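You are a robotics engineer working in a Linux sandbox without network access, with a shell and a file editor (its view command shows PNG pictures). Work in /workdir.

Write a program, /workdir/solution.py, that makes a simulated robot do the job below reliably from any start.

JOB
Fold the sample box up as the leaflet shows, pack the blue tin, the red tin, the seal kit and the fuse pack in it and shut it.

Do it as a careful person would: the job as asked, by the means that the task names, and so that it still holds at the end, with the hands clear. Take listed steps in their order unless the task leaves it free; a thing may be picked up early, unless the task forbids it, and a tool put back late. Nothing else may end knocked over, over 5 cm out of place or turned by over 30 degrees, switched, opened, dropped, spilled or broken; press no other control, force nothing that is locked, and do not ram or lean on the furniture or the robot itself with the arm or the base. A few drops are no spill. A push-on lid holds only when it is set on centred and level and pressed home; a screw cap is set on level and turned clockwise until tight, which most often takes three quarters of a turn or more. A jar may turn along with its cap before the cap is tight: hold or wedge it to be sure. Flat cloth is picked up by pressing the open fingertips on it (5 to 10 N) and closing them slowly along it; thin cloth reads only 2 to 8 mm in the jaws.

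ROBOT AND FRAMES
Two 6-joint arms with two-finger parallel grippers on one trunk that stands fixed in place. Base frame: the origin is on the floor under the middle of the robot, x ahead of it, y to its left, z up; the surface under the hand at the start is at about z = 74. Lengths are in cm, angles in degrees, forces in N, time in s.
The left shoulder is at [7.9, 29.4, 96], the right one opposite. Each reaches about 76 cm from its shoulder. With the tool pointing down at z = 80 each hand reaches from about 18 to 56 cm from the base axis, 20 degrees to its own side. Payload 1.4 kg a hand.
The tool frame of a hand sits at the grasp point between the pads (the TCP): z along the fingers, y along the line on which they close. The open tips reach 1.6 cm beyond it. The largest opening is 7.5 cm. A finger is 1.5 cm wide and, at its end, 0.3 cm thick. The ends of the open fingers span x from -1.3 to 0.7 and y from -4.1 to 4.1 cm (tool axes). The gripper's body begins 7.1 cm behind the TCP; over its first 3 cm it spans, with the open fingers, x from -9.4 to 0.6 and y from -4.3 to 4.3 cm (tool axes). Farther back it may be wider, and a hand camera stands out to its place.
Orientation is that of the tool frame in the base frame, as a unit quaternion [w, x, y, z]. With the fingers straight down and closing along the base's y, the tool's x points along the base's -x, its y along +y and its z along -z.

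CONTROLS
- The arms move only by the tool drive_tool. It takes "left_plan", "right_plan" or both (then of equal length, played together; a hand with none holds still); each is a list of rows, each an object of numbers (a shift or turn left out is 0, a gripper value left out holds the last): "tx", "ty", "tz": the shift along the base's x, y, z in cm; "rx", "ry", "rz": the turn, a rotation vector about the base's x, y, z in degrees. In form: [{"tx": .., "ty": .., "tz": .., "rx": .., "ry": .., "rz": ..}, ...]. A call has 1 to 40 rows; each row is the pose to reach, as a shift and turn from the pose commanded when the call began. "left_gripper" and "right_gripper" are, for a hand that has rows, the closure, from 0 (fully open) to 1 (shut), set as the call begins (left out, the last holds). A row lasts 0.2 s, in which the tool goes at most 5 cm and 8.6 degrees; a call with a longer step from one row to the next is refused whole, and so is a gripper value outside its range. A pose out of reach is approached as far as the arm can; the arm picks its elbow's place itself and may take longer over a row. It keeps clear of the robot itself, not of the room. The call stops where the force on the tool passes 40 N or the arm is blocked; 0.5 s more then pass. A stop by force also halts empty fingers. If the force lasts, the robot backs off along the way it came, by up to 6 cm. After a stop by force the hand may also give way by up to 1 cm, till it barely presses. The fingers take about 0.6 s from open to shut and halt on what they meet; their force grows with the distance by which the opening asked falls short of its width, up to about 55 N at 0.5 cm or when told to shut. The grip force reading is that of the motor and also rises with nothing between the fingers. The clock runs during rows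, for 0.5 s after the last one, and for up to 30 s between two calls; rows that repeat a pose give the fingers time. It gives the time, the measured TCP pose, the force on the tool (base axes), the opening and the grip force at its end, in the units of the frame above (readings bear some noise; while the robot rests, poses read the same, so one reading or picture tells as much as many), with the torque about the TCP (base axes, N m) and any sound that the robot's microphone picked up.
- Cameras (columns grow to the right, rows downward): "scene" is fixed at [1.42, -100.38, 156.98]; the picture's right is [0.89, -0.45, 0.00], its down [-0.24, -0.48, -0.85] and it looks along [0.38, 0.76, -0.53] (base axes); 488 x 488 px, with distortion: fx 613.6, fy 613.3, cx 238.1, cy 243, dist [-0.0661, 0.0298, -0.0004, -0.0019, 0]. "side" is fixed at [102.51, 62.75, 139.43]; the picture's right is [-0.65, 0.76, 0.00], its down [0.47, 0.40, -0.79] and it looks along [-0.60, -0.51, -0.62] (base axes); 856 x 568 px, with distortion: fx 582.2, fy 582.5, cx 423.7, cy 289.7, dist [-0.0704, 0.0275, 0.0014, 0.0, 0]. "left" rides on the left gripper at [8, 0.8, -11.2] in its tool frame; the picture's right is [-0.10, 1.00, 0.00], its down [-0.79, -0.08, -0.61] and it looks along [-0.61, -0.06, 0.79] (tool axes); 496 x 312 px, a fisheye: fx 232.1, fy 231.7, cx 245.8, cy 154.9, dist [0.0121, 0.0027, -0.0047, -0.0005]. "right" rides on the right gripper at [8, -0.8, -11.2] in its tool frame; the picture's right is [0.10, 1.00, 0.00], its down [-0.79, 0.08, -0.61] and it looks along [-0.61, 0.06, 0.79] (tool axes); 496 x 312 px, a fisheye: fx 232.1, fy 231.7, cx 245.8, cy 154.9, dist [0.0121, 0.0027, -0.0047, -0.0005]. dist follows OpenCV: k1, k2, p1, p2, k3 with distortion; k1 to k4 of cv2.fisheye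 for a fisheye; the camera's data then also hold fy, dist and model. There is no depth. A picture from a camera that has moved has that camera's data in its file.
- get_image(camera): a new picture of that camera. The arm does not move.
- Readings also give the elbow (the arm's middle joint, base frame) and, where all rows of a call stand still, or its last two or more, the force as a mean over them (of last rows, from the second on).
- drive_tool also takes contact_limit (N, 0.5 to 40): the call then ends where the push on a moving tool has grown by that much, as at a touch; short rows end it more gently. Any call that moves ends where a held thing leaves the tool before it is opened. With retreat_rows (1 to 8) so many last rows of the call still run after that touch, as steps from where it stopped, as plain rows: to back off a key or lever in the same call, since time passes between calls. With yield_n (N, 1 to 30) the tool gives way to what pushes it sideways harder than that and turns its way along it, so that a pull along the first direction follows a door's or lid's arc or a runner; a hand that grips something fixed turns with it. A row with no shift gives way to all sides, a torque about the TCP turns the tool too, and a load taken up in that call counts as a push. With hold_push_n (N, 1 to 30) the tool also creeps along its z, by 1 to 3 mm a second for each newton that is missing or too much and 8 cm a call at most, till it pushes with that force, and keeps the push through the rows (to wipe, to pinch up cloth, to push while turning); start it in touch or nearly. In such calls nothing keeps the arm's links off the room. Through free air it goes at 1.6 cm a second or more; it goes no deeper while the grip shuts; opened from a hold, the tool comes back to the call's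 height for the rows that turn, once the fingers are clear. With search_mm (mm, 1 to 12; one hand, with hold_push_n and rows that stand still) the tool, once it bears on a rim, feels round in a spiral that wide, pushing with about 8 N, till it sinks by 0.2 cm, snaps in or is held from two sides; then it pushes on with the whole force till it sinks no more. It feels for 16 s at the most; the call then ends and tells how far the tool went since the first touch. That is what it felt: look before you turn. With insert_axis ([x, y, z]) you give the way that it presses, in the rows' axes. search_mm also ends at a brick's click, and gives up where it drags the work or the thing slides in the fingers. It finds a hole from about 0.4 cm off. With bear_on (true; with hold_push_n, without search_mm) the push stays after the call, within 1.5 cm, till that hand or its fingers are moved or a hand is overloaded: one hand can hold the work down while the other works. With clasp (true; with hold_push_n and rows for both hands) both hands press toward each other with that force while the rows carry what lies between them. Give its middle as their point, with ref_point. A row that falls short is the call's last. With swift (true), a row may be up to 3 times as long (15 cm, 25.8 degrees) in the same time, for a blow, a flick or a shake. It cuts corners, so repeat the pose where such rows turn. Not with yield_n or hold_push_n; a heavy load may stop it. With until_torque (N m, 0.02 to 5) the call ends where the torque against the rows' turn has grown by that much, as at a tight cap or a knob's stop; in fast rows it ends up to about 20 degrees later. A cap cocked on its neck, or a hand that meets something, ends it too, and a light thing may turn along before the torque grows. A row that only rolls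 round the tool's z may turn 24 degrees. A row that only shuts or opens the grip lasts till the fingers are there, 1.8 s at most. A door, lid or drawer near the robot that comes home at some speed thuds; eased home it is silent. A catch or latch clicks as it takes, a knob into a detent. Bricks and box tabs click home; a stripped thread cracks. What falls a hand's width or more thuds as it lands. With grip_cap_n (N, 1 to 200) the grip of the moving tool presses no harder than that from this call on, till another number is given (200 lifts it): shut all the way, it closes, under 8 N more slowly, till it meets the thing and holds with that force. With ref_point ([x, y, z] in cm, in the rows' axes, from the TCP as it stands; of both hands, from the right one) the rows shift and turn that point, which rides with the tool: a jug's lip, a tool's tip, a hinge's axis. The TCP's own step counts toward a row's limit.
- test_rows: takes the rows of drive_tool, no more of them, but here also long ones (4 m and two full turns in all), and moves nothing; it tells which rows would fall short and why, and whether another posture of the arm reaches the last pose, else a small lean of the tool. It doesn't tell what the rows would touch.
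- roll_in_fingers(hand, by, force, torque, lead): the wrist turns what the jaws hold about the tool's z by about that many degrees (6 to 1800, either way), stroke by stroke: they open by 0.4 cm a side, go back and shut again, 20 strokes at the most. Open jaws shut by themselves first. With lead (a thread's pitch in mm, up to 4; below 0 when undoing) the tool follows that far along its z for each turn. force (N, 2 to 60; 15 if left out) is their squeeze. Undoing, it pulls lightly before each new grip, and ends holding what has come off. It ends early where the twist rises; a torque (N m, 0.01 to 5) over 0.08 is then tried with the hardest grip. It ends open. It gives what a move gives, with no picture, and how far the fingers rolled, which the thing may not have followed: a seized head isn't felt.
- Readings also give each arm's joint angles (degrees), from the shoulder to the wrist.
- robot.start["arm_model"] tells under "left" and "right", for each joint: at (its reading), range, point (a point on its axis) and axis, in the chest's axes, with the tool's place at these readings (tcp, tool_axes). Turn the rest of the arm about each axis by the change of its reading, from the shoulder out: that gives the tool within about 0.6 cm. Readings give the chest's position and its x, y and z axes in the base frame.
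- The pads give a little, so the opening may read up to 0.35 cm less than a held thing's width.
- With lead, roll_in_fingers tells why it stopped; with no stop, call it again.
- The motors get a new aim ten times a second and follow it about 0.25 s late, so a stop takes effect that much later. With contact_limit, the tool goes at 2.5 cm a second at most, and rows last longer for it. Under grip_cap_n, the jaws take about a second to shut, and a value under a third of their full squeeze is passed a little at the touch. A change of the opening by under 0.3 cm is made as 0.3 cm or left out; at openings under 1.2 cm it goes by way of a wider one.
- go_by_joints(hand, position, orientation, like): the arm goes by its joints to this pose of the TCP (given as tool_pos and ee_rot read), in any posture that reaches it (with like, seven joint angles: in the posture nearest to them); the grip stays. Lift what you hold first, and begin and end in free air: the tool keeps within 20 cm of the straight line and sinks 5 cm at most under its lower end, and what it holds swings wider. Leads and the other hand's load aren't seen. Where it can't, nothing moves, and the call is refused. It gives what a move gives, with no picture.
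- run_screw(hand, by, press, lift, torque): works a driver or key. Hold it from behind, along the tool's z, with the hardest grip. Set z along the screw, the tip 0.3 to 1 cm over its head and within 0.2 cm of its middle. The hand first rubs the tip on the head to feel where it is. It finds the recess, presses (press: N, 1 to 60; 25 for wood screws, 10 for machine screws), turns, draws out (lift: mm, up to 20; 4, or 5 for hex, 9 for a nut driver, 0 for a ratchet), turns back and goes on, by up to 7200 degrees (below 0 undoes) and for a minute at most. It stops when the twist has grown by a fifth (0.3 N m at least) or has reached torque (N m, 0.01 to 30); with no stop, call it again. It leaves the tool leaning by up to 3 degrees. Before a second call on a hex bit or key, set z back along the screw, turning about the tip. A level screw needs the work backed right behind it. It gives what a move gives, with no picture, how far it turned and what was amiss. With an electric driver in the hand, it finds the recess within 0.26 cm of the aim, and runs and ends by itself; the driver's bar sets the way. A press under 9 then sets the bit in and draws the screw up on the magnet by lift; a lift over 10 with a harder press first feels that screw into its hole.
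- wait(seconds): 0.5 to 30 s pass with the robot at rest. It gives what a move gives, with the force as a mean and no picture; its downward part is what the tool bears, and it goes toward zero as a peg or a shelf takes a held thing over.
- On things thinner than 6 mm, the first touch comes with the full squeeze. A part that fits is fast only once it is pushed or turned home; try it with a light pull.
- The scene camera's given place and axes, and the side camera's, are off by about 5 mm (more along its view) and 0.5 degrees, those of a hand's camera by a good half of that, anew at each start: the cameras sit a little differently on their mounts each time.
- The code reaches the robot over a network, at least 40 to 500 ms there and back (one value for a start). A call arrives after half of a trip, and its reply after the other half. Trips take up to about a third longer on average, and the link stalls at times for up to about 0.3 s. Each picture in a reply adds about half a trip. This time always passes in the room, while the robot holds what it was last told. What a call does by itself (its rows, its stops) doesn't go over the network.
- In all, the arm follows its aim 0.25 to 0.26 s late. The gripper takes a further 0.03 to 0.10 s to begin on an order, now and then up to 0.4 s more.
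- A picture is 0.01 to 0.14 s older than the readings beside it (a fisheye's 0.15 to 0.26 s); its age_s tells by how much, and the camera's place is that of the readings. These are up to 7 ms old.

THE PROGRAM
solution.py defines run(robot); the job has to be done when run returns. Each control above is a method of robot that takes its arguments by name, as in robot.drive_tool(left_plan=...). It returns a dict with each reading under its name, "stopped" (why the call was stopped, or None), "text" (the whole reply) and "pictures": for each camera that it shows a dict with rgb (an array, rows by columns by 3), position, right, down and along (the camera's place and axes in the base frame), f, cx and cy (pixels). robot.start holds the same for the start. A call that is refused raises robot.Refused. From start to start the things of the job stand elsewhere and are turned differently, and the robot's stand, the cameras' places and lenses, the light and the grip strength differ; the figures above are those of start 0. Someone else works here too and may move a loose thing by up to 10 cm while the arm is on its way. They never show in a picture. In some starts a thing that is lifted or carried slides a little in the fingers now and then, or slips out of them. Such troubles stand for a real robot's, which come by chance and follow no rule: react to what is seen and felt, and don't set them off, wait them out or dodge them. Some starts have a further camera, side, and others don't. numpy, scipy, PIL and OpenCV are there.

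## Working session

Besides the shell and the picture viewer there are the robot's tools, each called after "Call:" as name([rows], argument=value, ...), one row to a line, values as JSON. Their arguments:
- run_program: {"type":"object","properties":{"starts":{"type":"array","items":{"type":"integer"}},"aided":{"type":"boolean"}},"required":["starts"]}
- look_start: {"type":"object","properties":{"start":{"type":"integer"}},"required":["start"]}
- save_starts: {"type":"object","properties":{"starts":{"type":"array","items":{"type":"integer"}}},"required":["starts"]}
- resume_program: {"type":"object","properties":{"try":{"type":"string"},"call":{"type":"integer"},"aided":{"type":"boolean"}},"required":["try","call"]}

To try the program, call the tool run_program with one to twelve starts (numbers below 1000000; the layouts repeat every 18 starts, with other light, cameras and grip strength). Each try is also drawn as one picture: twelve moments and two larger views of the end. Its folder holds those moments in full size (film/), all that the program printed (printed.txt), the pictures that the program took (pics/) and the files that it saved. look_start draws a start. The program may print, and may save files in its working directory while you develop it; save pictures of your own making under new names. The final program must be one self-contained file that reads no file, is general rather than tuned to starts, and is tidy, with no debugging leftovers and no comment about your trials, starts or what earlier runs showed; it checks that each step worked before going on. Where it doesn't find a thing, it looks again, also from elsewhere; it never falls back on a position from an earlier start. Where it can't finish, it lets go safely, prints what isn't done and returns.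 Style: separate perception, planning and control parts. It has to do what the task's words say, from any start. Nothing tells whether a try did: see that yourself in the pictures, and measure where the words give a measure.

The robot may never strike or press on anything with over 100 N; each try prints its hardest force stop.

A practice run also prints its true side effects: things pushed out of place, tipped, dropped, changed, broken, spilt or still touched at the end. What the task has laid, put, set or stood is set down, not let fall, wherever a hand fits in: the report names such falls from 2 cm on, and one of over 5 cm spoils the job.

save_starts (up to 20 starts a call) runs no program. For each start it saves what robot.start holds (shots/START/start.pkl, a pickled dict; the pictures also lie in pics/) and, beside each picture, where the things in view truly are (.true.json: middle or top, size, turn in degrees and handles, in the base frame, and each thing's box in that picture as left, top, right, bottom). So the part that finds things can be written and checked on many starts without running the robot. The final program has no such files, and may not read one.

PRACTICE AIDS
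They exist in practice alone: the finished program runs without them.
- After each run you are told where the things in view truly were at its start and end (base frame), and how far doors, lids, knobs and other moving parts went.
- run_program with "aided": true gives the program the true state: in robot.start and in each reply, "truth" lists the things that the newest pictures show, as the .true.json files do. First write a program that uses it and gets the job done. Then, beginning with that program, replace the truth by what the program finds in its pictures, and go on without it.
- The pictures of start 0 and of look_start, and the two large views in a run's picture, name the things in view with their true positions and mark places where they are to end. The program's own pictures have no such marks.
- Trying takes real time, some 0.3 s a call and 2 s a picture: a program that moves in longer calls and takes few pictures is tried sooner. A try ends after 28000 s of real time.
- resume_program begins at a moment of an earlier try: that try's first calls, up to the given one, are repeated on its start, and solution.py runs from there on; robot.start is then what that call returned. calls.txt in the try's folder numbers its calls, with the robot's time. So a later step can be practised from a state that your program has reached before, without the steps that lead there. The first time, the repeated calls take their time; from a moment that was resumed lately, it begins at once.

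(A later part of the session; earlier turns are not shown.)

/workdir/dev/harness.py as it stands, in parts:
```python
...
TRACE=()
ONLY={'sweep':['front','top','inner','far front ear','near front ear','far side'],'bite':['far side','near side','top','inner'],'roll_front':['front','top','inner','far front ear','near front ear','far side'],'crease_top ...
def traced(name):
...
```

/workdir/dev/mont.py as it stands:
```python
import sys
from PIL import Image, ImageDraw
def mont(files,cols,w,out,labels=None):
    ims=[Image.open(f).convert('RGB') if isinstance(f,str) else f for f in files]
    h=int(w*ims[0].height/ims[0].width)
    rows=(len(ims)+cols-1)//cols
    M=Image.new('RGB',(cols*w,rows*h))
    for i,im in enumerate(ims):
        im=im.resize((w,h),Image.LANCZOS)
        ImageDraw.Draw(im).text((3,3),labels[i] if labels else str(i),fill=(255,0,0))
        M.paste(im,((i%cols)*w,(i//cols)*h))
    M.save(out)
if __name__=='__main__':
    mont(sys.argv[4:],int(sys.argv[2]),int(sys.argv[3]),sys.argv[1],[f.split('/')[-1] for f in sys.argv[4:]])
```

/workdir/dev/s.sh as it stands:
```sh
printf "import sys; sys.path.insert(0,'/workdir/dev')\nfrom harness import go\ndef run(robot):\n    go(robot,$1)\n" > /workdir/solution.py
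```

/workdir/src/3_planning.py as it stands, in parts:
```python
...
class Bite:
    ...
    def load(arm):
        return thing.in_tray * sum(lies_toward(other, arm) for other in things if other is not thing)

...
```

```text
truly, at the start (base frame, cm): sample box middle [31.2, 0.7, 74.1], turned -9.0 degrees; blue tin middle [50.9, -26.6, 74.9], turned -81.0 degrees; sample box inside top [31.2, 0.9, 74.3], turned -9.0 degrees; red tin middle [24.0, -24.6, 74.9], turned -21.0 degrees; seal kit middle [45.6, 41.1, 74.9], turned 118.0 degrees; fuse pack middle [32.9, 53.1, 74.9], turned 42.0 degrees; sample box front wall middle [29.4, -10.8, 74.1], turned to -0.0 degrees (shut 90.0, open 0.0); sample box wall top middle [28.9, -13.5, 74.1], turned to -0.0 degrees (shut 90.0, open 0.0); sample box inner wall middle [28.5, -16.2, 74.1], turned to 0.0 degrees (shut 90.0, open 0.0); sample box right front ear middle [41.3, -12.8, 74.1], turned to -0.0 degrees (shut 90.0, open 0.0); sample box right side middle [43.1, -1.2, 74.1], turned to 0.0 degrees (shut 90.0, open 0.0); sample box back wall middle [33.0, 12.2, 74.1], turned to -0.0 degrees (shut 90.0, open 0.0); sample box left back ear middle [21.0, 14.0, 74.1], turned to 0.0 degrees (shut 90.0, open 0.0); sample box lid middle [34.7, 23.2, 74.1], turned to 0.0 degrees (shut 90.0, open 0.0); sample box left front ear middle [17.4, -9.0, 74.1], turned to -0.0 degrees (shut 90.0, open 0.0); sample box left lid wing middle [23.8, 25.2, 74.1], turned to 0.0 degrees (shut 90.0, open 0.0)
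truly, at the end (base frame, cm): sample box middle [38.7, -5.8, 74.1], turned 3.0 degrees; blue tin middle [43.1, -9.3, 75.2], turned 118.0 degrees; sample box inside top [38.7, -5.6, 74.3], turned 3.0 degrees; red tin middle [34.8, -9.5, 75.2], turned 161.0 degrees; seal kit middle [43.1, -1.1, 75.2], turned -86.0 degrees; fuse pack middle [34.2, -1.3, 75.2], turned -86.0 degrees; sample box wall top middle [39.2, -14.6, 79.1], turned to 88.9 degrees (shut 90.0, open 0.0); sample box front wall middle [39.2, -14.9, 76.6], turned to 89.4 degrees (shut 90.0, open 0.0); sample box inner wall middle [39.1, -14.2, 76.7], turned to 90.3 degrees (shut 90.0, open 0.0); sample box lid flap middle [39.1, -13.8, 76.4], turned to 85.1 degrees (shut 90.0, open 0.0); sample box left side middle [29.0, -6.3, 76.6], turned to 89.6 degrees (shut 90.0, open 0.0); sample box left lid wing middle [29.4, -5.8, 76.8], turned to 87.9 degrees (shut 90.0, open 0.0); sample box lid middle [38.6, -5.0, 78.7], turned to 94.6 degrees (shut 90.0, open 0.0); sample box back wall middle [38.1, 3.5, 76.6], turned to 87.5 degrees (shut 90.0, open 0.0); sample box left back ear middle [31.3, 2.7, 76.6], turned to 89.4 degrees (shut 90.0, open 0.0); sample box right side middle [48.3, -5.2, 76.6], turned to 89.6 degrees (shut 90.0, open 0.0)
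truly, parts that move: sample box front wall turns from 90 (shut) to 0 (open) degrees: -0 at the start, -1.7 to 90.6 on the way, 89.4 at the end; sample box wall top turns from 90 (shut) to 0 (open) degrees: -0 at the start, -0.1 to 98.5 on the way, 88.9 at the end; sample box inner wall turns from 90 (shut) to 0 (open) degrees: 0 at the start, 0 to 110.3 on the way, 90.3 at the end; sample box right front ear turns from 90 (shut) to 0 (open) degrees: -0 at the start, -45.5 to 160 on the way, 89.6 at the end; sample box right side turns from 90 (shut) to 0 (open) degrees: 0 at the start, 0 to 151 on the way, 89.6 at the end; sample box back wall turns from 90 (shut) to 0 (open) degrees: -0 at the start, -3.6 to 90.5 on the way, 87.5 at the end; sample box left back ear turns from 90 (shut) to 0 (open) degrees: 0 at the start, -48 to 160.9 on the way, 89.4 at the end; sample box lid turns from 90 (shut) to 0 (open) degrees: 0 at the start, -1.2 to 94.7 on the way, 94.6 at the end
pack the blue tin: a move was cut short (stopped in row 3 (right hand): the held thing left the tool; the commanded pose is now the measured one)
The box is folded, packed and shut.

start 328: the program ran to its end; ended at 1067 s after 676 calls; force stops 0; side effects: none; picture: runs/167_start328/film.png
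truly, at the start (base frame, cm): sample box middle [40.9, 2.1, 74.1], turned 169.0 degrees; blue tin middle [56.0, -26.7, 74.9], turned 159.0 degrees; sample box inside top [40.8, 2.0, 74.3], turned 169.0 degrees; red tin middle [28.3, -38.5, 74.9], turned 125.0 degrees; seal kit middle [50.0, 26.9, 74.9], turned 166.0 degrees; fuse pack middle [29.4, 35.8, 74.9], turned 44.0 degrees; sample box right back ear middle [26.8, -6.9, 74.1], turned to 0.0 degrees (shut 90.0, open 0.0); sample box right lid wing middle [25.5, -18.3, 74.1], turned to 0.0 degrees (shut 90.0, open 0.0); sample box back wall middle [38.6, -9.3, 74.1], turned to -0.0 degrees (shut 90.0, open 0.0); sample box lid middle [36.5, -20.2, 74.1], turned to 0.0 degrees (shut 90.0, open 0.0); sample box right side middle [29.0, 4.5, 74.1], turned to 0.0 degrees (shut 90.0, open 0.0); sample box right front ear middle [31.2, 16.0, 74.1], turned to -0.0 degrees (shut 90.0, open 0.0); sample box lid flap middle [34.4, -30.6, 74.1], turned to 0.0 degrees (shut 90.0, open 0.0); sample box left lid wing middle [47.3, -22.6, 74.1], turned to 0.0 degrees (shut 90.0, open 0.0); sample box left back ear middle [50.5, -11.5, 74.1], turned to 0.0 degrees (shut 90.0, open 0.0); sample box front wall middle [43.1, 13.6, 74.1], turned to -0.0 degrees (shut 90.0, open 0.0)
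truly, at the end (base frame, cm): sample box middle [38.3, 5.0, 74.1], turned 177.0 degrees; red tin middle [33.7, 0.1, 75.2], turned -74.0 degrees; seal kit middle [42.5, 7.2, 75.2], turned 87.0 degrees; fuse pack middle [34.1, 8.1, 75.2], turned -94.0 degrees; sample box wall top middle [38.8, 13.8, 79.1], turned to 87.6 degrees (shut 90.0, open 0.0); sample box front wall middle [38.8, 14.1, 76.6], turned to 89.4 degrees (shut 90.0, open 0.0); sample box inner wall middle [38.8, 13.4, 76.7], turned to 91.6 degrees (shut 90.0, open 0.0); sample box lid flap middle [38.7, 13.0, 76.4], turned to 85.1 degrees (shut 90.0, open 0.0); sample box right side middle [28.6, 5.5, 76.6], turned to 89.6 degrees (shut 90.0, open 0.0); sample box right lid wing middle [29.0, 5.1, 76.8], turned to 87.9 degrees (shut 90.0, open 0.0); sample box lid middle [38.2, 4.2, 78.7], turned to 94.6 degrees (shut 90.0, open 0.0); sample box back wall middle [37.7, -4.3, 76.6], turned to 87.5 degrees (shut 90.0, open 0.0); sample box right back ear middle [30.8, -3.5, 76.6], turned to 89.4 degrees (shut 90.0, open 0.0); sample box left side middle [47.9, 4.4, 76.6], turned to 89.6 degrees (shut 90.0, open 0.0); sample box left lid wing middle [47.4, 3.9, 76.8], turned to 90.4 degrees (shut 90.0, open 0.0)
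truly, parts that move: sample box right back ear turns from 90 (shut) to 0 (open) degrees: 0 at the start, -37.7 to 160.4 on the way, 89.4 at the end; sample box right lid wing turns from 90 (shut) to 0 (open) degrees: 0 at the start, -1.3 to 151.4 on the way, 87.9 at the end; sample box back wall turns from 90 (shut) to 0 (open) degrees: -0 at the start, -2.6 to 90.5 on the way, 87.5 at the end; sample box lid turns from 90 (shut) to 0 (open) degrees: 0 at the start, -1.3 to 94.7 on the way, 94.6 at the end; sample box right side turns from 90 (shut) to 0 (open) degrees: 0 at the start, 0 to 149 on the way, 89.6 at the end; sample box right front ear turns from 90 (shut) to 0 (open) degrees: -0 at the start, -37.8 to 160.7 on the way, 89.6 at the end; sample box lid flap turns from 90 (shut) to 0 (open) degrees: 0 at the start, -24.3 to 116.2 on the way, 85.1 at the end; sample box left lid wing turns from 90 (shut) to 0 (open) degrees: 0 at the start, 0 to 157.7 on the way, 90.4 at the end
The box is folded, packed and shut.

start 329: the program ran to its end; ended at 1319 s after 696 calls; force stops 0; side effects: none; picture: runs/167_start329/film.png
truly, at the start (base frame, cm): sample box middle [45.0, 7.1, 74.1], turned -4.0 degrees; blue tin middle [54.8, -21.1, 74.9], turned 52.0 degrees; sample box inside top [45.1, 7.2, 74.3], turned -4.0 degrees; red tin middle [27.6, -34.6, 74.9], turned -11.0 degrees; seal kit middle [62.6, 45.1, 74.9], turned -60.0 degrees; fuse pack middle [38.7, 50.0, 74.9], turned 84.0 degrees; sample box left front ear middle [32.1, -3.7, 74.1], turned to -0.0 degrees (shut 90.0, open 0.0); sample box left side middle [33.0, 8.0, 74.1], turned to 0.0 degrees (shut 90.0, open 0.0); sample box inner wall middle [43.7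, -10.0, 74.1], turned to 0.0 degrees (shut 90.0, open 0.0); sample box wall top middle [43.9, -7.3, 74.1], turned to -0.0 degrees (shut 90.0, open 0.0); sample box front wall middle [44.1, -4.5, 74.1], turned to -0.0 degrees (shut 90.0, open 0.0); sample box lid flap middle [47.6, 40.3, 74.1], turned to 0.0 degrees (shut 90.0, open 0.0); sample box left lid wing middle [35.8, 30.9, 74.1], turned to 0.0 degrees (shut 90.0, open 0.0); sample box left back ear middle [33.9, 19.5, 74.1], turned to 0.0 degrees (shut 90.0, open 0.0); sample box right front ear middle [56.2, -5.6, 74.1], turned to -0.0 degrees (shut 90.0, open 0.0); sample box lid middle [46.8, 29.7, 74.1], turned to 0.0 degrees (shut 90.0, open 0.0)
truly, at the end (base frame, cm): sample box middle [37.8, -5.7, 74.1], turned 4.0 degrees; seal kit middle [41.7, -1.4, 75.2], turned 94.0 degrees; fuse pack middle [33.1, -1.5, 75.2], turned -86.0 degrees; sample box wall top middle [38.5, -14.5, 79.1], turned to 89.4 degrees (shut 90.0, open 0.0); sample box front wall middle [38.5, -14.8, 76.6], turned to 89.4 degrees (shut 90.0, open 0.0); sample box inner wall middle [38.4, -14.1, 76.6], turned to 89.8 degrees (shut 90.0, open 0.0); sample box lid flap middle [38.4, -13.7, 76.4], turned to 85.1 degrees (shut 90.0, open 0.0); sample box left side middle [28.2, -6.3, 76.6], turned to 89.7 degrees (shut 90.0, open 0.0); sample box left lid wing middle [28.6, -5.9, 76.8], turned to 89.0 degrees (shut 90.0, open 0.0); sample box lid middle [37.8, -5.0, 78.7], turned to 94.6 degrees (shut 90.0, open 0.0); sample box back wall middle [37.2, 3.6, 76.6], turned to 87.5 degrees (shut 90.0, open 0.0); sample box left back ear middle [30.3, 2.7, 76.6], turned to 89.4 degrees (shut 90.0, open 0.0); sample box right side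 middle [47.5, -5.0, 76.6], turned to 89.6 degrees (shut 90.0, open 0.0); sample box right lid wing middle [47.0, -4.6, 76.8], turned to 89.4 degrees (shut 90.0, open 0.0); sample box right back ear middle [44.1, 3.7, 76.6], turned to 89.4 degrees (shut 90.0, open 0.0)
truly, parts that move: sample box left front ear turns from 90 (shut) to 0 (open) degrees: -0 at the start, -53.3 to 160.3 on the way, 89.6 at the end; sample box left side turns from 90 (shut) to 0 (open) degrees: 0 at the start, 0 to 153.2 on the way, 89.7 at the end; sample box inner wall turns from 90 (shut) to 0 (open) degrees: 0 at the start, 0 to 109.9 on the way, 89.8 at the end; sample box wall top turns from 90 (shut) to 0 (open) degrees: -0 at the start, -0.2 to 98.5 on the way, 89.4 at the end; sample box front wall turns from 90 (shut) to 0 (open) degrees: -0 at the start, -0 to 90.6 on the way, 89.4 at the end; sample box lid flap turns from 90 (shut) to 0 (open) degrees: 0 at the start, -25.5 to 116.9 on the way, 85.1 at the end; sample box left lid wing turns from 90 (shut) to 0 (open) degrees: 0 at the start, -0.1 to 154.9 on the way, 89 at the end; sample box left back ear turns from 90 (shut) to 0 (open) degrees: 0 at the start, -53.3 to 160.4 on the way, 89.4 at the end
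The box is folded, packed and shut.

start 330: the program ran to its end; ended at 1315 s after 767 calls; force stops 0; side effects: none; picture: runs/167_start330/film.png
truly, at the start (base frame, cm): sample box middle [39.1, -6.4, 74.1], turned 10.0 degrees; blue tin middle [49.8, -34.0, 74.9], turned -15.0 degrees; sample box inside top [39.0, -6.2, 74.3], turned 10.0 degrees; red tin middle [41.3, -41.3, 74.9], turned -170.0 degrees; seal kit middle [56.4, 25.5, 74.9], turned 14.0 degrees; fuse pack middle [43.1, 35.6, 74.9], turned 116.0 degrees; sample box left front ear middle [29.1, -20.0, 74.1], turned to -0.0 degrees (shut 90.0, open 0.0); sample box left side middle [27.1, -8.4, 74.1], turned to 0.0 degrees (shut 90.0, open 0.0); sample box front wall middle [41.0, -17.9, 74.1], turned to -0.0 degrees (shut 90.0, open 0.0); sample box wall top middle [41.4, -20.6, 74.1], turned to -0.0 degrees (shut 90.0, open 0.0); sample box inner wall middle [41.9, -23.3, 74.1], turned to 0.0 degrees (shut 90.0, open 0.0); sample box lid flap middle [33.5, 26.5, 74.1], turned to 0.0 degrees (shut 90.0, open 0.0); sample box left back ear middle [25.2, 3.0, 74.1], turned to 0.0 degrees (shut 90.0, open 0.0); sample box back wall middle [37.1, 5.1, 74.1], turned to -0.0 degrees (shut 90.0, open 0.0); sample box right front ear middle [52.9, -16.0, 74.1], turned to -0.0 degrees (shut 90.0, open 0.0); sample box right side middle [51.0, -4.4, 74.1], turned to 0.0 degrees (shut 90.0, open 0.0)
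truly, at the end (base frame, cm): sample box middle [38.7, -5.2, 74.1], turned 4.0 degrees; blue tin middle [43.2, -8.5, 75.2], turned 138.0 degrees; sample box inside top [38.7, -5.0, 74.3], turned 4.0 degrees; red tin middle [34.8, -9.1, 75.2], turned 43.0 degrees; seal kit middle [42.7, -0.7, 75.2], turned -86.0 degrees; fuse pack middle [34.0, -0.7, 75.2], turned -86.0 degrees; sample box wall top middle [39.2, -14.0, 79.1], turned to 89.2 degrees (shut 90.0, open 0.0); sample box front wall middle [39.3, -14.3, 76.6], turned to 89.4 degrees (shut 90.0, open 0.0); sample box inner wall middle [39.2, -13.6, 76.7], turned to 90.0 degrees (shut 90.0, open 0.0); sample box lid flap middle [39.2, -13.2, 76.4], turned to 85.1 degrees (shut 90.0, open 0.0); sample box left side middle [29.0, -5.8, 76.6], turned to 89.6 degrees (shut 90.0, open 0.0); sample box left lid wing middle [29.4, -5.3, 76.8], turned to 88.2 degrees (shut 90.0, open 0.0); sample box lid middle [38.6, -4.5, 78.7], turned to 94.6 degrees (shut 90.0, open 0.0); sample box back wall middle [38.1, 4.1, 76.6], turned to 87.5 degrees (shut 90.0, open 0.0); sample box left back ear middle [31.2, 3.2, 76.6], turned to 89.4 degrees (shut 90.0, open 0.0); sample box right back ear middle [45.0, 4.1, 76.6], turned to 89.4 degrees (shut 90.0, open 0.0)
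truly, parts that move: sample box left front ear turns from 90 (shut) to 0 (open) degrees: -0 at the start, -54.1 to 160.6 on the way, 89.6 at the end; sample box left side turns from 90 (shut) to 0 (open) degrees: 0 at the start, 0 to 153.4 on the way, 89.6 at the end; sample box front wall turns from 90 (shut) to 0 (open) degrees: -0 at the start, -1.2 to 90.8 on the way, 89.4 at the end; sample box wall top turns from 90 (shut) to 0 (open) degrees: -0 at the start, -0.2 to 98.7 on the way, 89.2 at the end; sample box inner wall turns from 90 (shut) to 0 (open) degrees: 0 at the start, 0 to 107.7 on the way, 90 at the end; sample box lid flap turns from 90 (shut) to 0 (open) degrees: 0 at the start, -24.5 to 117.8 on the way, 85.1 at the end; sample box left back ear turns from 90 (shut) to 0 (open) degrees: 0 at the start, -54.1 to 159.8 on the way, 89.4 at the end; sample box back wall turns from 90 (shut) to 0 (open) degrees: -0 at the start, -2.7 to 90.5 on the way, 87.5 at the end
The box is folded, packed and shut.

start 331: the program ran to its end; ended at 1026 s after 601 calls; force stops 1, the hardest at 40 N; side effects: none; picture: runs/167_start331/film.png
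truly, at the start (base frame, cm): sample box middle [45.2, 0.3, 74.1], turned 32.0 degrees; blue tin middle [62.4, -24.4, 74.9], turned 136.0 degrees; sample box inside top [45.1, 0.4, 74.3], turned 32.0 degrees; red tin middle [34.6, -23.5, 74.9], turned 161.0 degrees; seal kit middle [59.5, 39.2, 74.9], turned -148.0 degrees; fuse pack middle [45.8, 37.1, 74.9], turned 11.0 degrees; sample box lid middle [33.1, 19.5, 74.1], turned to -0.0 degrees (shut 90.0, open 0.0); sample box left lid wing middle [23.5, 13.9, 74.1], turned to 0.0 degrees (shut 90.0, open 0.0); sample box left side middle [34.9, -6.2, 74.1], turned to 0.0 degrees (shut 90.0, open 0.0); sample box left front ear middle [41.2, -16.1, 74.1], turned to -0.0 degrees (shut 90.0, open 0.0); sample box back wall middle [39.0, 10.1, 74.1], turned to -0.0 degrees (shut 90.0, open 0.0); sample box lid flap middle [27.4, 28.5, 74.1], turned to 0.0 degrees (shut 90.0, open 0.0); sample box left back ear middle [28.8, 3.6, 74.1], turned to 0.0 degrees (shut 90.0, open 0.0); sample box right lid wing middle [42.3, 25.7, 74.1], turned to 0.0 degrees (shut 90.0, open 0.0); sample box right back ear middle [49.3, 16.5, 74.1], turned to 0.0 degrees (shut 90.0, open 0.0); sample box front wall middle [51.4, -9.6, 74.1], turned to -0.0 degrees (shut 90.0, open 0.0)
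truly, at the end (base frame, cm): sample box middle [36.9, -3.4, 74.2], turned -1.0 degrees; blue tin middle [62.4, -24.4, 74.9], turned 136.0 degrees; sample box inside top [36.9, -3.3, 74.3], turned -1.0 degrees; red tin middle [35.4, -34.7, 74.9], turned 138.0 degrees; seal kit middle [59.5, 39.2, 74.9], turned -148.0 degrees; fuse pack middle [46.6, 40.4, 74.9], turned 15.0 degrees; sample box lid flap middle [37.5, 29.9, 74.2], turned to 0.1 degrees (shut 90.0, open 0.0); sample box inner wall middle [36.6, -19.4, 76.8], turned to 0.3 degrees (shut 90.0, open 0.0); sample box wall top middle [36.6, -17.7, 74.6], turned to 50.0 degrees (shut 90.0, open 0.0); sample box left lid wing middle [26.2, 19.8, 74.2], turned to 0.1 degrees (shut 90.0, open 0.0); sample box lid middle [37.3, 19.3, 74.2], turned to -0.0 degrees (shut 90.0, open 0.0); sample box front wall middle [36.7, -15.1, 74.3], turned to 2.4 degrees (shut 90.0, open 0.0); sample box left front ear middle [30.0, -12.7, 76.6], turned to 79.0 degrees (shut 90.0, open 0.0); sample box right front ear middle [43.8, -12.8, 76.9], turned to 81.5 degrees (shut 90.0, open 0.0); sample box right lid wing middle [48.4, 19.4, 74.2], turned to 1.2 degrees (shut 90.0, open 0.0); sample box back wall middle [37.1, 8.2, 74.2], turned to 0.0 degrees (shut 90.0, open 0.0)
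truly, parts that move: sample box lid turns from 90 (shut) to 0 (open) degrees: -0 at the start, -0.2 to 1.4 on the way, -0 at the end; sample box left lid wing turns from 90 (shut) to 0 (open) degrees: 0 at the start, 0 to 0.1 on the way, 0.1 at the end; sample box left side turns from 90 (shut) to 0 (open) degrees: 0 at the start, 0 to 152.4 on the way, 90.7 at the end; sample box left front ear turns from 90 (shut) to 0 (open) degrees: -0 at the start, -50.6 to 160.7 on the way, 79 at the end; sample box back wall turns from 90 (shut) to 0 (open) degrees: -0 at the start, -2.4 to 0.9 on the way, 0 at the end; sample box lid flap turns from 90 (shut) to 0 (open) degrees: 0 at the start, -0.4 to 0.1 on the way, 0.1 at the end; sample box left back ear turns from 90 (shut) to 0 (open) degrees: 0 at the start, -50.6 to 161 on the way, 84 at the end; sample box right lid wing turns from 90 (shut) to 0 (open) degrees: 0 at the start, 0 to 1.3 on the way, 1.2 at the end
fold the back ears in: the left hand finds no free way
raise the front wall: the front wall does not stay up
raise the front wall: the front wall does not stay up
raise the front wall: the front wall does not stay up
raise the front wall: the front wall does not stay up
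Not done: raise the front wall, roll the front wall over, lock the tabs, press the inner wall home, raise the lid, bend the far wing, bend the near wing, bend the flap, pack the blue tin, pack the red tin, pack the seal kit, pack the fuse pack, crease the lid, shut the lid

start 332: the program ran to its end; ended at 1218 s after 674 calls; force stops 0; side effects: none; picture: runs/167_start332/film.png
truly, at the start (base frame, cm): sample box middle [36.0, -8.8, 74.1], turned -2.0 degrees; blue tin middle [41.6, -39.4, 74.9], turned -21.0 degrees; sample box inside top [36.0, -8.7, 74.3], turned -2.0 degrees; red tin middle [25.1, -39.5, 74.9], turned -125.0 degrees; seal kit middle [55.2, 25.8, 74.9], turned -145.0 degrees; fuse pack middle [23.4, 33.8, 74.9], turned 161.0 degrees; sample box left front ear middle [23.6, -20.2, 74.1], turned to -0.0 degrees (shut 90.0, open 0.0); sample box front wall middle [35.7, -20.4, 74.1], turned to -0.0 degrees (shut 90.0, open 0.0); sample box wall top middle [35.6, -23.2, 74.1], turned to -0.0 degrees (shut 90.0, open 0.0); sample box left side middle [23.9, -8.4, 74.1], turned to 0.0 degrees (shut 90.0, open 0.0); sample box inner wall middle [35.5, -26.0, 74.1], turned to 0.0 degrees (shut 90.0, open 0.0); sample box lid flap middle [37.1, 24.5, 74.1], turned to 0.0 degrees (shut 90.0, open 0.0); sample box right front ear middle [47.7, -21.0, 74.1], turned to -0.0 degrees (shut 90.0, open 0.0); sample box right side middle [48.1, -9.2, 74.1], turned to 0.0 degrees (shut 90.0, open 0.0); sample box left back ear middle [24.3, 3.1, 74.1], turned to 0.0 degrees (shut 90.0, open 0.0); sample box back wall middle [36.4, 2.8, 74.1], turned to -0.0 degrees (shut 90.0, open 0.0)
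truly, at the end (base frame, cm): sample box middle [38.0, -4.8, 74.1], turned 4.0 degrees; blue tin middle [42.5, -8.0, 75.2], turned -168.0 degrees; sample box inside top [37.9, -4.6, 74.3], turned 4.0 degrees; red tin middle [34.2, -8.9, 75.2], turned 28.0 degrees; seal kit middle [42.1, -0.1, 75.2], turned 94.0 degrees; fuse pack middle [33.7, -0.8, 75.2], turned 94.0 degrees; sample box wall top middle [38.6, -13.6, 79.1], turned to 89.7 degrees (shut 90.0, open 0.0); sample box front wall middle [38.6, -14.0, 76.6], turned to 89.4 degrees (shut 90.0, open 0.0); sample box inner wall middle [38.6, -13.3, 76.6], turned to 89.5 degrees (shut 90.0, open 0.0); sample box lid flap middle [38.6, -12.8, 76.4], turned to 85.5 degrees (shut 90.0, open 0.0); sample box left side middle [28.3, -5.5, 76.6], turned to 89.6 degrees (shut 90.0, open 0.0); sample box left lid wing middle [28.7, -5.1, 76.8], turned to 87.9 degrees (shut 90.0, open 0.0); sample box lid middle [37.9, -4.1, 78.7], turned to 94.3 degrees (shut 90.0, open 0.0); sample box back wall middle [37.3, 4.4, 76.6], turned to 87.9 degrees (shut 90.0, open 0.0); sample box left back ear middle [30.4, 3.5, 76.6], turned to 89.4 degrees (shut 90.0, open 0.0); sample box right back ear middle [44.2, 4.5, 76.6], turned to 89.4 degrees (shut 90.0, open 0.0)
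truly, parts that move: sample box left front ear turns from 90 (shut) to 0 (open) degrees: -0 at the start, -43.3 to 160.3 on the way, 89.6 at the end; sample box front wall turns from 90 (shut) to 0 (open) degrees: -0 at the start, -2.7 to 90.6 on the way, 89.4 at the end; sample box wall top turns from 90 (shut) to 0 (open) degrees: -0 at the start, -0.1 to 98.4 on the way, 89.7 at the end; sample box left side turns from 90 (shut) to 0 (open) degrees: 0 at the start, 0 to 150.4 on the way, 89.6 at the end; sample box inner wall turns from 90 (shut) to 0 (open) degrees: 0 at the start, 0 to 109.5 on the way, 89.5 at the end; sample box lid flap turns from 90 (shut) to 0 (open) degrees: 0 at the start, -24.2 to 116 on the way, 85.5 at the end; sample box right front ear turns from 90 (shut) to 0 (open) degrees: -0 at the start, -49.1 to 158.1 on the way, 89.6 at the end; sample box right side turns from 90 (shut) to 0 (open) degrees: 0 at the start, 0 to 151.9 on the way, 89.6 at the end
The box is folded, packed and shut.

start 333: the program ran to its end; ended at 1098 s after 692 calls; force stops 0; side effects: none; picture: runs/167_start333/film.png
truly, at the start (base frame, cm): sample box middle [32.8, 6.7, 74.1], turned -6.0 degrees; blue tin middle [58.6, -17.6, 74.9], turned 67.0 degrees; sample box inside top [32.8, 6.9, 74.3], turned -6.0 degrees; red tin middle [27.9, -31.3, 74.9], turned -172.0 degrees; seal kit middle [48.5, 44.2, 74.9], turned -37.0 degrees; fuse pack middle [27.2, 48.5, 74.9], turned -38.0 degrees; sample box lid middle [35.3, 29.3, 74.1], turned to 0.0 degrees (shut 90.0, open 0.0); sample box back wall middle [34.1, 18.3, 74.1], turned to -0.0 degrees (shut 90.0, open 0.0); sample box left lid wing middle [24.3, 30.9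, 74.1], turned to 0.0 degrees (shut 90.0, open 0.0); sample box left back ear middle [22.0, 19.6, 74.1], turned to 0.0 degrees (shut 90.0, open 0.0); sample box right lid wing middle [46.4, 28.4, 74.1], turned to 0.0 degrees (shut 90.0, open 0.0); sample box right back ear middle [46.1, 16.9, 74.1], turned to 0.0 degrees (shut 90.0, open 0.0); sample box wall top middle [31.2, -7.6, 74.1], turned to -0.0 degrees (shut 90.0, open 0.0); sample box front wall middle [31.5, -4.8, 74.1], turned to -0.0 degrees (shut 90.0, open 0.0); sample box inner wall middle [30.9, -10.3, 74.1], turned to 0.0 degrees (shut 90.0, open 0.0); sample box lid flap middle [36.5, 39.9, 74.1], turned to 0.0 degrees (shut 90.0, open 0.0)
truly, at the end (base frame, cm): sample box middle [36.7, -5.3, 74.1], turned 4.0 degrees; blue tin middle [41.4, -8.7, 75.2], turned -110.0 degrees; sample box inside top [36.7, -5.1, 74.3], turned 4.0 degrees; red tin middle [32.8, -9.1, 75.2], turned 27.0 degrees; seal kit middle [41.1, -1.0, 75.2], turned -85.0 degrees; fuse pack middle [32.4, -1.0, 75.2], turned -87.0 degrees; sample box wall top middle [37.4, -14.1, 79.1], turned to 89.2 degrees (shut 90.0, open 0.0); sample box front wall middle [37.4, -14.4, 76.6], turned to 89.4 degrees (shut 90.0, open 0.0); sample box inner wall middle [37.3, -13.7, 76.7], turned to 90.0 degrees (shut 90.0, open 0.0); sample box lid flap middle [37.3, -13.3, 76.4], turned to 85.1 degrees (shut 90.0, open 0.0); sample box left side middle [27.1, -6.0, 76.6], turned to 89.6 degrees (shut 90.0, open 0.0); sample box left lid wing middle [27.5, -5.5, 76.8], turned to 88.3 degrees (shut 90.0, open 0.0); sample box lid middle [36.7, -4.6, 78.7], turned to 94.6 degrees (shut 90.0, open 0.0); sample box back wall middle [36.1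, 4.0, 76.6], turned to 87.5 degrees (shut 90.0, open 0.0); sample box left back ear middle [29.2, 3.0, 76.6], turned to 89.4 degrees (shut 90.0, open 0.0); sample box right side middle [46.4, -4.6, 76.6], turned to 89.6 degrees (shut 90.0, open 0.0)
truly, parts that move: sample box lid turns from 90 (shut) to 0 (open) degrees: 0 at the start, -1.3 to 94.7 on the way, 94.6 at the end; sample box back wall turns from 90 (shut) to 0 (open) degrees: -0 at the start, -4 to 90.5 on the way, 87.5 at the end; sample box left lid wing turns from 90 (shut) to 0 (open) degrees: 0 at the start, 0 to 153.9 on the way, 88.3 at the end; sample box left back ear turns from 90 (shut) to 0 (open) degrees: 0 at the start, -41.2 to 160.4 on the way, 89.4 at the end; sample box right lid wing turns from 90 (shut) to 0 (open) degrees: 0 at the start, 0 to 157.3 on the way, 90.1 at the end; sample box right back ear turns from 90 (shut) to 0 (open) degrees: 0 at the start, -42.3 to 157.6 on the way, 89.4 at the end; sample box wall top turns from 90 (shut) to 0 (open) degrees: -0 at the start, -0.1 to 98.5 on the way, 89.2 at the end; sample box front wall turns from 90 (shut) to 0 (open) degrees: -0 at the start, -1.9 to 90.6 on the way, 89.4 at the end
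The box is folded, packed and shut.

start 334: the program ran to its end; ended at 1070 s after 691 calls; force stops 0; side effects: none; picture: runs/167_start334/film.png
truly, at the start (base frame, cm): sample box middle [41.3, 8.3, 74.1], turned -13.0 degrees; blue tin middle [40.2, -35.4, 74.9], turned -154.0 degrees; sample box inside top [41.3, 8.4, 74.3], turned -13.0 degrees; red tin middle [51.4, -22.0, 74.9], turned 151.0 degrees; seal kit middle [36.4, 56.6, 74.9], turned 165.0 degrees; fuse pack middle [27.3, 46.9, 74.9], turned -54.0 degrees; sample box left back ear middle [32.1, 22.3, 74.1], turned to 0.0 degrees (shut 90.0, open 0.0); sample box left lid wing middle [35.7, 33.2, 74.1], turned to 0.0 degrees (shut 90.0, open 0.0); sample box left side middle [29.5, 11.0, 74.1], turned to 0.0 degrees (shut 90.0, open 0.0); sample box back wall middle [43.9, 19.6, 74.1], turned to -0.0 degrees (shut 90.0, open 0.0); sample box lid middle [46.4, 30.4, 74.1], turned to 0.0 degrees (shut 90.0, open 0.0); sample box lid flap middle [48.8, 40.8, 74.1], turned to 0.0 degrees (shut 90.0, open 0.0); sample box inner wall middle [37.4, -8.5, 74.1], turned to 0.0 degrees (shut 90.0, open 0.0); sample box left front ear middle [26.8, -0.5, 74.1], turned to -0.0 degrees (shut 90.0, open 0.0); sample box right lid wing middle [57.3, 28.2, 74.1], turned to 0.0 degrees (shut 90.0, open 0.0); sample box right back ear middle [55.7, 16.8, 74.1], turned to 0.0 degrees (shut 90.0, open 0.0)
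truly, at the end (base frame, cm): sample box middle [38.7, -5.7, 74.1], turned 4.0 degrees; blue tin middle [43.4, -9.6, 75.2], turned 45.0 degrees; sample box inside top [38.7, -5.5, 74.3], turned 4.0 degrees; red tin middle [35.1, -9.9, 75.2], turned -24.0 degrees; seal kit middle [42.4, -1.0, 75.2], turned 95.0 degrees; fuse pack middle [34.0, -1.6, 75.2], turned -85.0 degrees; sample box wall top middle [39.4, -14.5, 79.1], turned to 86.6 degrees (shut 90.0, open 0.0); sample box front wall middle [39.4, -14.9, 76.6], turned to 89.4 degrees (shut 90.0, open 0.0); sample box inner wall middle [39.4, -14.1, 76.7], turned to 92.6 degrees (shut 90.0, open 0.0); sample box lid flap middle [39.3, -13.7, 76.4], turned to 85.1 degrees (shut 90.0, open 0.0); sample box left side middle [29.1, -6.4, 76.6], turned to 89.6 degrees (shut 90.0, open 0.0); sample box left lid wing middle [29.5, -5.9, 76.8], turned to 88.5 degrees (shut 90.0, open 0.0); sample box lid middle [38.7, -5.0, 78.7], turned to 94.6 degrees (shut 90.0, open 0.0); sample box back wall middle [38.0, 3.5, 76.6], turned to 87.5 degrees (shut 90.0, open 0.0); sample box left back ear middle [31.1, 2.6, 76.6], turned to 89.4 degrees (shut 90.0, open 0.0); sample box right side middle [48.3, -5.0, 76.6], turned to 89.6 degrees (shut 90.0, open 0.0)
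truly, parts that move: sample box left back ear turns from 90 (shut) to 0 (open) degrees: 0 at the start, -39.6 to 160.4 on the way, 89.4 at the end; sample box left lid wing turns from 90 (shut) to 0 (open) degrees: 0 at the start, 0 to 154.6 on the way, 88.5 at the end; sample box left side turns from 90 (shut) to 0 (open) degrees: 0 at the start, 0 to 149.5 on the way, 89.6 at the end; sample box back wall turns from 90 (shut) to 0 (open) degrees: -0 at the start, -4.4 to 90.5 on the way, 87.5 at the end; sample box lid turns from 90 (shut) to 0 (open) degrees: 0 at the start, -1.5 to 94.7 on the way, 94.6 at the end; sample box lid flap turns from 90 (shut) to 0 (open) degrees: 0 at the start, -24.5 to 115.6 on the way, 85.1 at the end; sample box inner wall turns from 90 (shut) to 0 (open) degrees: 0 at the start, 0 to 106.4 on the way, 92.6 at the end; sample box left front ear turns from 90 (shut) to 0 (open) degrees: -0 at the start, -39.7 to 159.6 on the way, 89.6 at the end
The box is folded, packed and shut.

start 335: the program ran to its end; ended at 1127 s after 680 calls; force stops 0; side effects: none; picture: runs/167_start335/film.png
truly, at the start (base frame, cm): sample box middle [47.6, -4.5, 74.1], turned 13.0 degrees; blue tin middle [52.3, -41.9, 74.9], turned 119.0 degrees; sample box inside top [47.6, -4.4, 74.3], turned 13.0 degrees; red tin middle [41.2, -42.6, 74.9], turned -177.0 degrees; seal kit middle [54.2, 40.7, 74.9], turned -106.0 degrees; fuse pack middle [39.3, 37.9, 74.9], turned -106.0 degrees; sample box left front ear middle [38.4, -18.6, 74.1], turned to -0.0 degrees (shut 90.0, open 0.0); sample box left side middle [35.8, -7.2, 74.1], turned to 0.0 degrees (shut 90.0, open 0.0); sample box left lid wing middle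 [31.8, 15.6, 74.1], turned to 0.0 degrees (shut 90.0, open 0.0); sample box left back ear middle [33.3, 4.1, 74.1], turned to 0.0 degrees (shut 90.0, open 0.0); sample box lid middle [42.7, 17.7, 74.1], turned to 0.0 degrees (shut 90.0, open 0.0); sample box back wall middle [45.1, 6.8, 74.1], turned to -0.0 degrees (shut 90.0, open 0.0); sample box front wall middle [50.2, -15.9, 74.1], turned to -0.0 degrees (shut 90.0, open 0.0); sample box lid flap middle [40.4, 28.1, 74.1], turned to 0.0 degrees (shut 90.0, open 0.0); sample box wall top middle [50.8, -18.6, 74.1], turned to -0.0 degrees (shut 90.0, open 0.0); sample box inner wall middle [51.4, -21.3, 74.1], turned to 0.0 degrees (shut 90.0, open 0.0)
truly, at the end (base frame, cm): sample box middle [37.8, -5.5, 74.1], turned 2.0 degrees; red tin middle [33.7, -9.2, 75.2], turned 35.0 degrees; sample box wall top middle [38.0, -14.4, 79.1], turned to 87.7 degrees (shut 90.0, open 0.0); sample box front wall middle [38.1, -14.7, 76.6], turned to 89.4 degrees (shut 90.0, open 0.0); sample box inner wall middle [38.0, -14.0, 76.7], turned to 91.5 degrees (shut 90.0, open 0.0); sample box lid flap middle [38.0, -13.6, 76.4], turned to 85.1 degrees (shut 90.0, open 0.0); sample box left side middle [28.1, -5.8, 76.6], turned to 89.6 degrees (shut 90.0, open 0.0); sample box left lid wing middle [28.5, -5.3, 76.8], turned to 87.9 degrees (shut 90.0, open 0.0); sample box lid middle [37.8, -4.8, 78.7], turned to 94.6 degrees (shut 90.0, open 0.0); sample box left back ear middle [30.7, 3.1, 76.6], turned to 89.4 degrees (shut 90.0, open 0.0); sample box back wall middle [37.6, 3.7, 76.6], turned to 87.5 degrees (shut 90.0, open 0.0); sample box right side middle [47.5, -5.3, 76.6], turned to 89.6 degrees (shut 90.0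, open 0.0)
truly, parts that move: sample box left front ear turns from 90 (shut) to 0 (open) degrees: -0 at the start, -32.7 to 160 on the way, 89.6 at the end; sample box left side turns from 90 (shut) to 0 (open) degrees: 0 at the start, 0 to 147.9 on the way, 89.6 at the end; sample box left lid wing turns from 90 (shut) to 0 (open) degrees: 0 at the start, 0 to 151.1 on the way, 87.9 at the end; sample box left back ear turns from 90 (shut) to 0 (open) degrees: 0 at the start, -32.7 to 160.8 on the way, 89.4 at the end; sample box lid turns from 90 (shut) to 0 (open) degrees: 0 at the start, -1.2 to 94.7 on the way, 94.6 at the end; sample box back wall turns from 90 (shut) to 0 (open) degrees: -0 at the start, -3.3 to 90.5 on the way, 87.5 at the end; sample box front wall turns from 90 (shut) to 0 (open) degrees: -0 at the start, -1.8 to 90.6 on the way, 89.4 at the end; sample box lid flap turns from 90 (shut) to 0 (open) degrees: 0 at the start, -23 to 116.5 on the way, 85.1 at the end
The box is folded, packed and shut.
```

```bash
cd /workdir; cat > dev/packed.py <<'EOF'
import sys,glob,json,numpy as np
sys.path.insert(0,'/workdir/dev'); from mont import mont
out=[];lab=[]
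for r in sys.argv[1:]:
    c=[]
    for f in sorted(glob.glob(f'/workdir/runs/{r}/pics/*_left.json')+glob.glob(f'/workdir/runs/{r}/pics/*_right.json'),key=lambda f:int(f.split('/')[-1].split('_')[0])):
        j=json.load(open(f)); c.append((f,j))
    k=[f for f,j in c if 24<j['position'][0]<50 and -14<j['position'][1]<16 and j['position'][2]>88 and j['along'][2]<-0.72 and abs(j['along'][1])>0.5]
    out.append(k[-1].replace('.json','.png')); lab.append(r[4:]+' '+k[-1].split('/')[-1])
mont(out,3,400,'/tmp/packed.png',lab)
EOF
python dev/packed.py 160_start318 167_start326 167_start328 167_start329 167_start335 167_start327; ls runs/167_start331/pics | grep png | tail -75 | tr '\n' ' '
```

```text
352_right.png 353_left.png 354_scene.png 369_right.png 370_left.png 371_scene.png 377_left.png 381_right.png 382_scene.png 383_side.png 393_right.png 394_left.png 395_scene.png 398_right.png 399_scene.png 400_side.png 409_right.png 410_left.png 411_scene.png 416_right.png 420_left.png 421_scene.png 422_side.png 432_left.png 433_right.png 434_scene.png 438_left.png 439_scene.png 440_side.png 457_right.png 458_left.png 459_scene.png 465_right.png 474_right.png 478_right.png 485_right.png 490_right.png 491_scene.png 496_left.png 497_scene.png 498_side.png 508_left.png 509_right.png 510_scene.png 517_left.png 518_right.png 530_left.png 531_right.png 532_scene.png 538_right.png 539_left.png 540_scene.png 546_left.png 547_right.png 559_left.png 560_right.png 561_scene.png 567_right.png 568_left.png 569_scene.png 575_left.png 576_right.png 588_left.png 589_right.png 590_scene.png 596_right.png 597_left.png 598_scene.png 603_right.png 610_right.png 616_left.png 617_right.png 630_left.png 631_right.png 632_scene.png 
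```

View /tmp/packed.png

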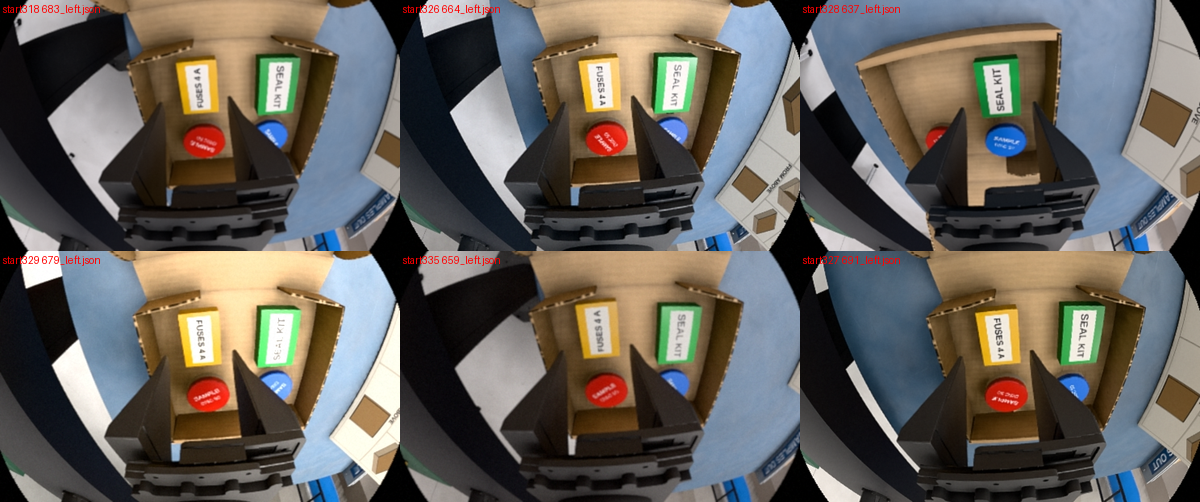

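View /workdir/runs/167_start331/film.png

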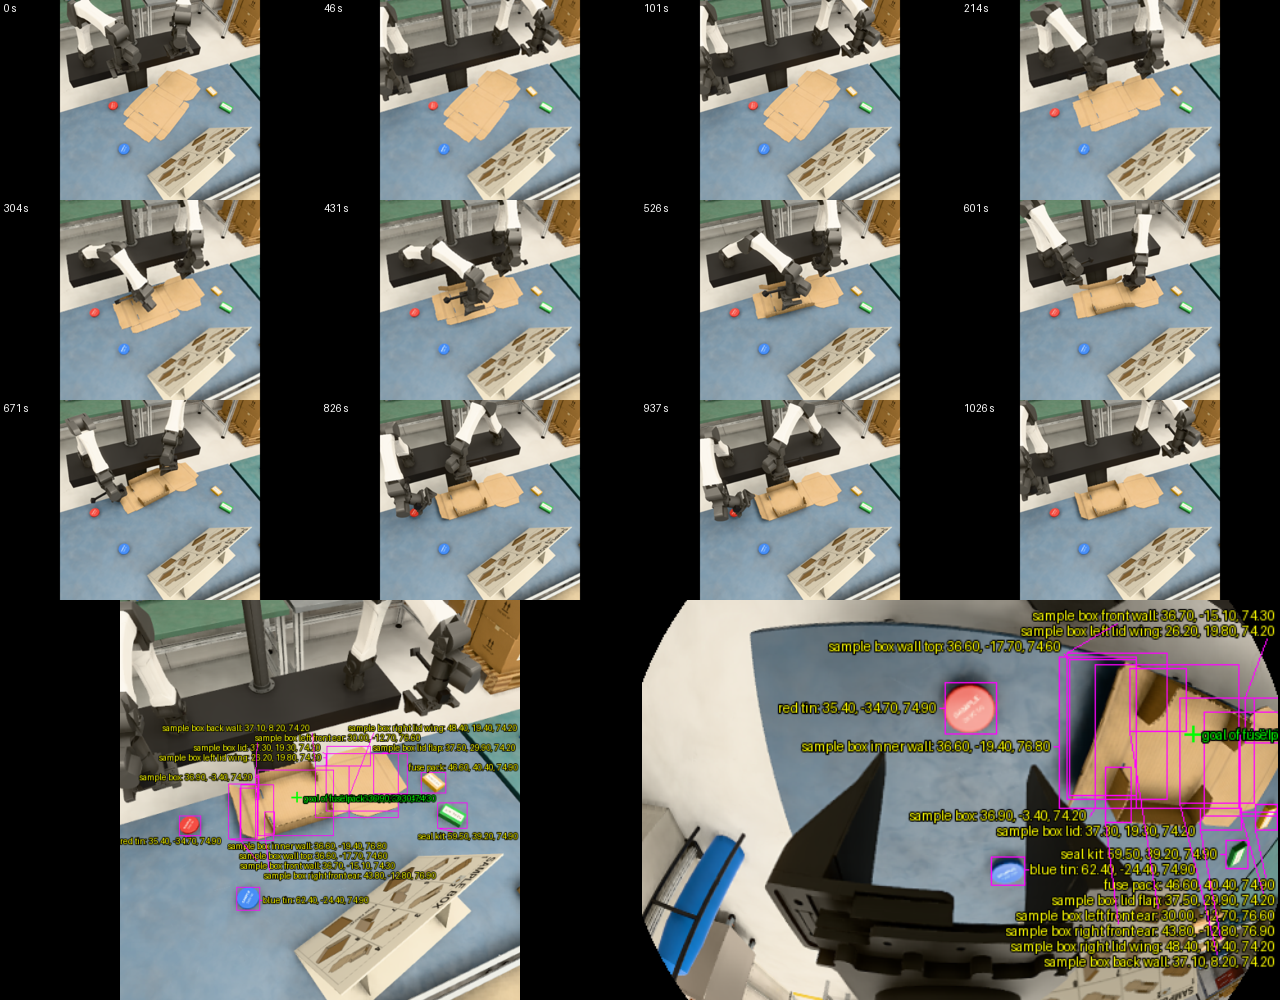

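```bash
cd /workdir/runs/167_start331 && python ../../dev/mont.py /tmp/m.png 3 420 pics/465_right.png pics/496_left.png pics/508_left.png pics/517_left.png pics/518_right.png pics/530_left.png pics/531_right.png pics/547_right.png pics/560_right.png; awk '$1>=425 && $1<=512' calls.txt | awk '{printf "%s:%s:%s ", $1,$2,substr($4,1,5)}'
```

```text
425:695.2:get_i 426:697.9:test_ 427:701.6:drive 428:702.0:test_ 429:706.8:drive 430:708.0:drive 431:708.3:get_i 432:710.3:drive 433:711.3:go_by 434:716.3:drive 435:719.1:drive 436:720.8:drive 437:722.4:drive 438:724.1:drive 439:726.6:drive 440:727.0:get_i 441:728.7:drive 442:730.4:drive 443:731.4:go_by 444:731.8:get_i 445:734.3:drive 446:738.8:drive 447:740.3:drive 448:741.3:drive 449:744.2:drive 450:744.5:get_i 451:745.2:test_ 452:748.8:drive 453:749.1:test_ 454:753.8:drive 455:754.0:get_i 456:754.6:get_i 457:757.3:drive 458:757.7:test_ 459:762.6:drive 460:765.7:drive 461:766.1:get_i 462:766.6:get_i 463:767.0:get_i 464:769.9:drive 465:770.9:drive 466:772.1:drive 467:774.3:drive 468:779.2:drive 469:781.2:drive 470:784.0:drive 471:785.2:drive 472:786.5:drive 473:786.8:get_i 474:787.3:get_i 475:787.8:get_i 476:791.5:drive 477:791.9:test_ 478:796.9:drive 479:798.1:drive 480:798.4:test_ 481:802.1:drive 482:802.4:get_i 483:803.0:get_i 484:805.1:drive 485:807.5:drive 486:808.5:drive 487:810.7:drive 488:812.3:drive 489:814.3:drive 490:816.5:drive 491:820.3:wait 492:822.2:drive 493:823.7:drive 494:824.9:drive 495:825.2:get_i 496:825.6:get_i 497:826.1:get_i 498:827.4:test_ 499:832.1:drive 500:835.6:drive 501:835.9:test_ 502:839.2:drive 503:839.5:get_i 504:840.0:get_i 505:840.4:get_i 506:845.0:test_ 507:848.2:drive 508:848.6:test_ 509:853.4:drive 510:857.0:drive 511:857.3:get_i 512:857.9:get_i 
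```

View /tmp/m.png

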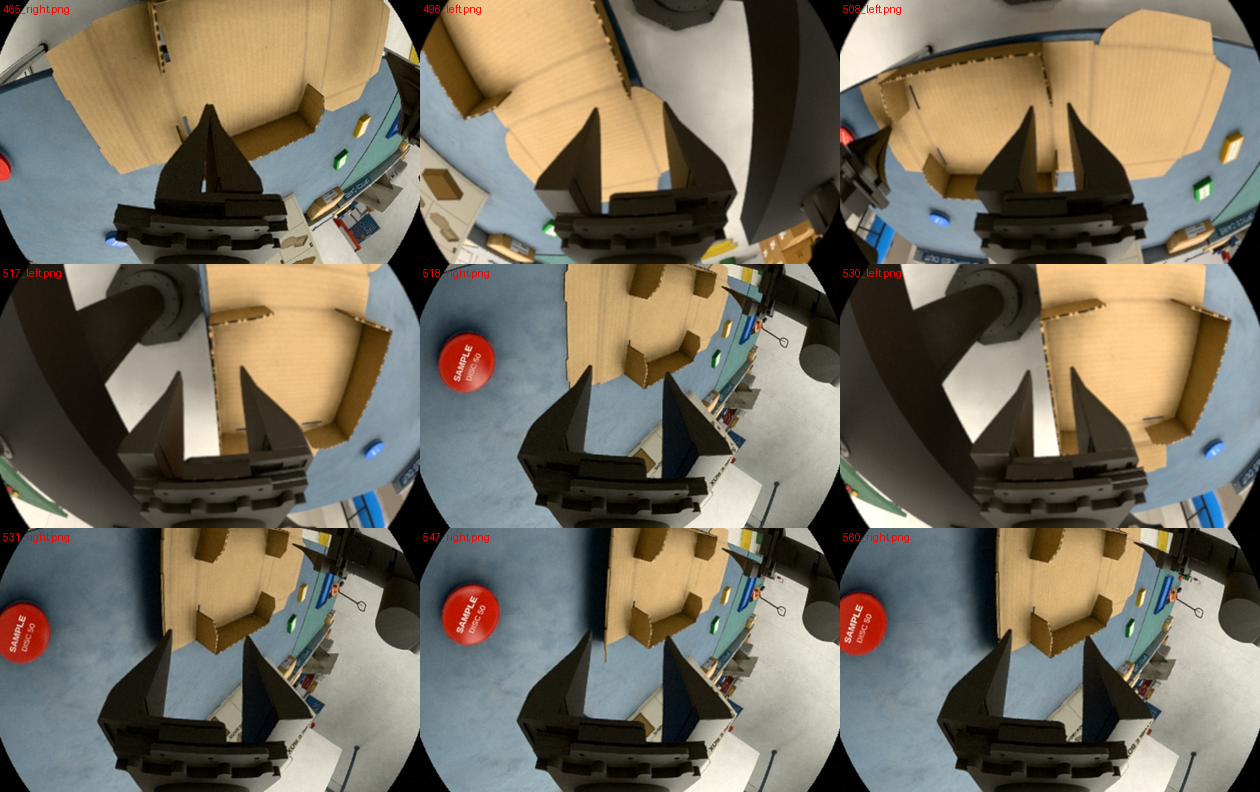

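```bash
cd /workdir && sed -i "s/^ONLY={'sweep'/ONLY={'raise_front':['front','top','inner','far front ear','near front ear','far side','near side'],'sweep'/" dev/harness.py && sh dev/s.sh "retry=1,last=7,trace=['raise_front']"
```

```text
(no output)
```

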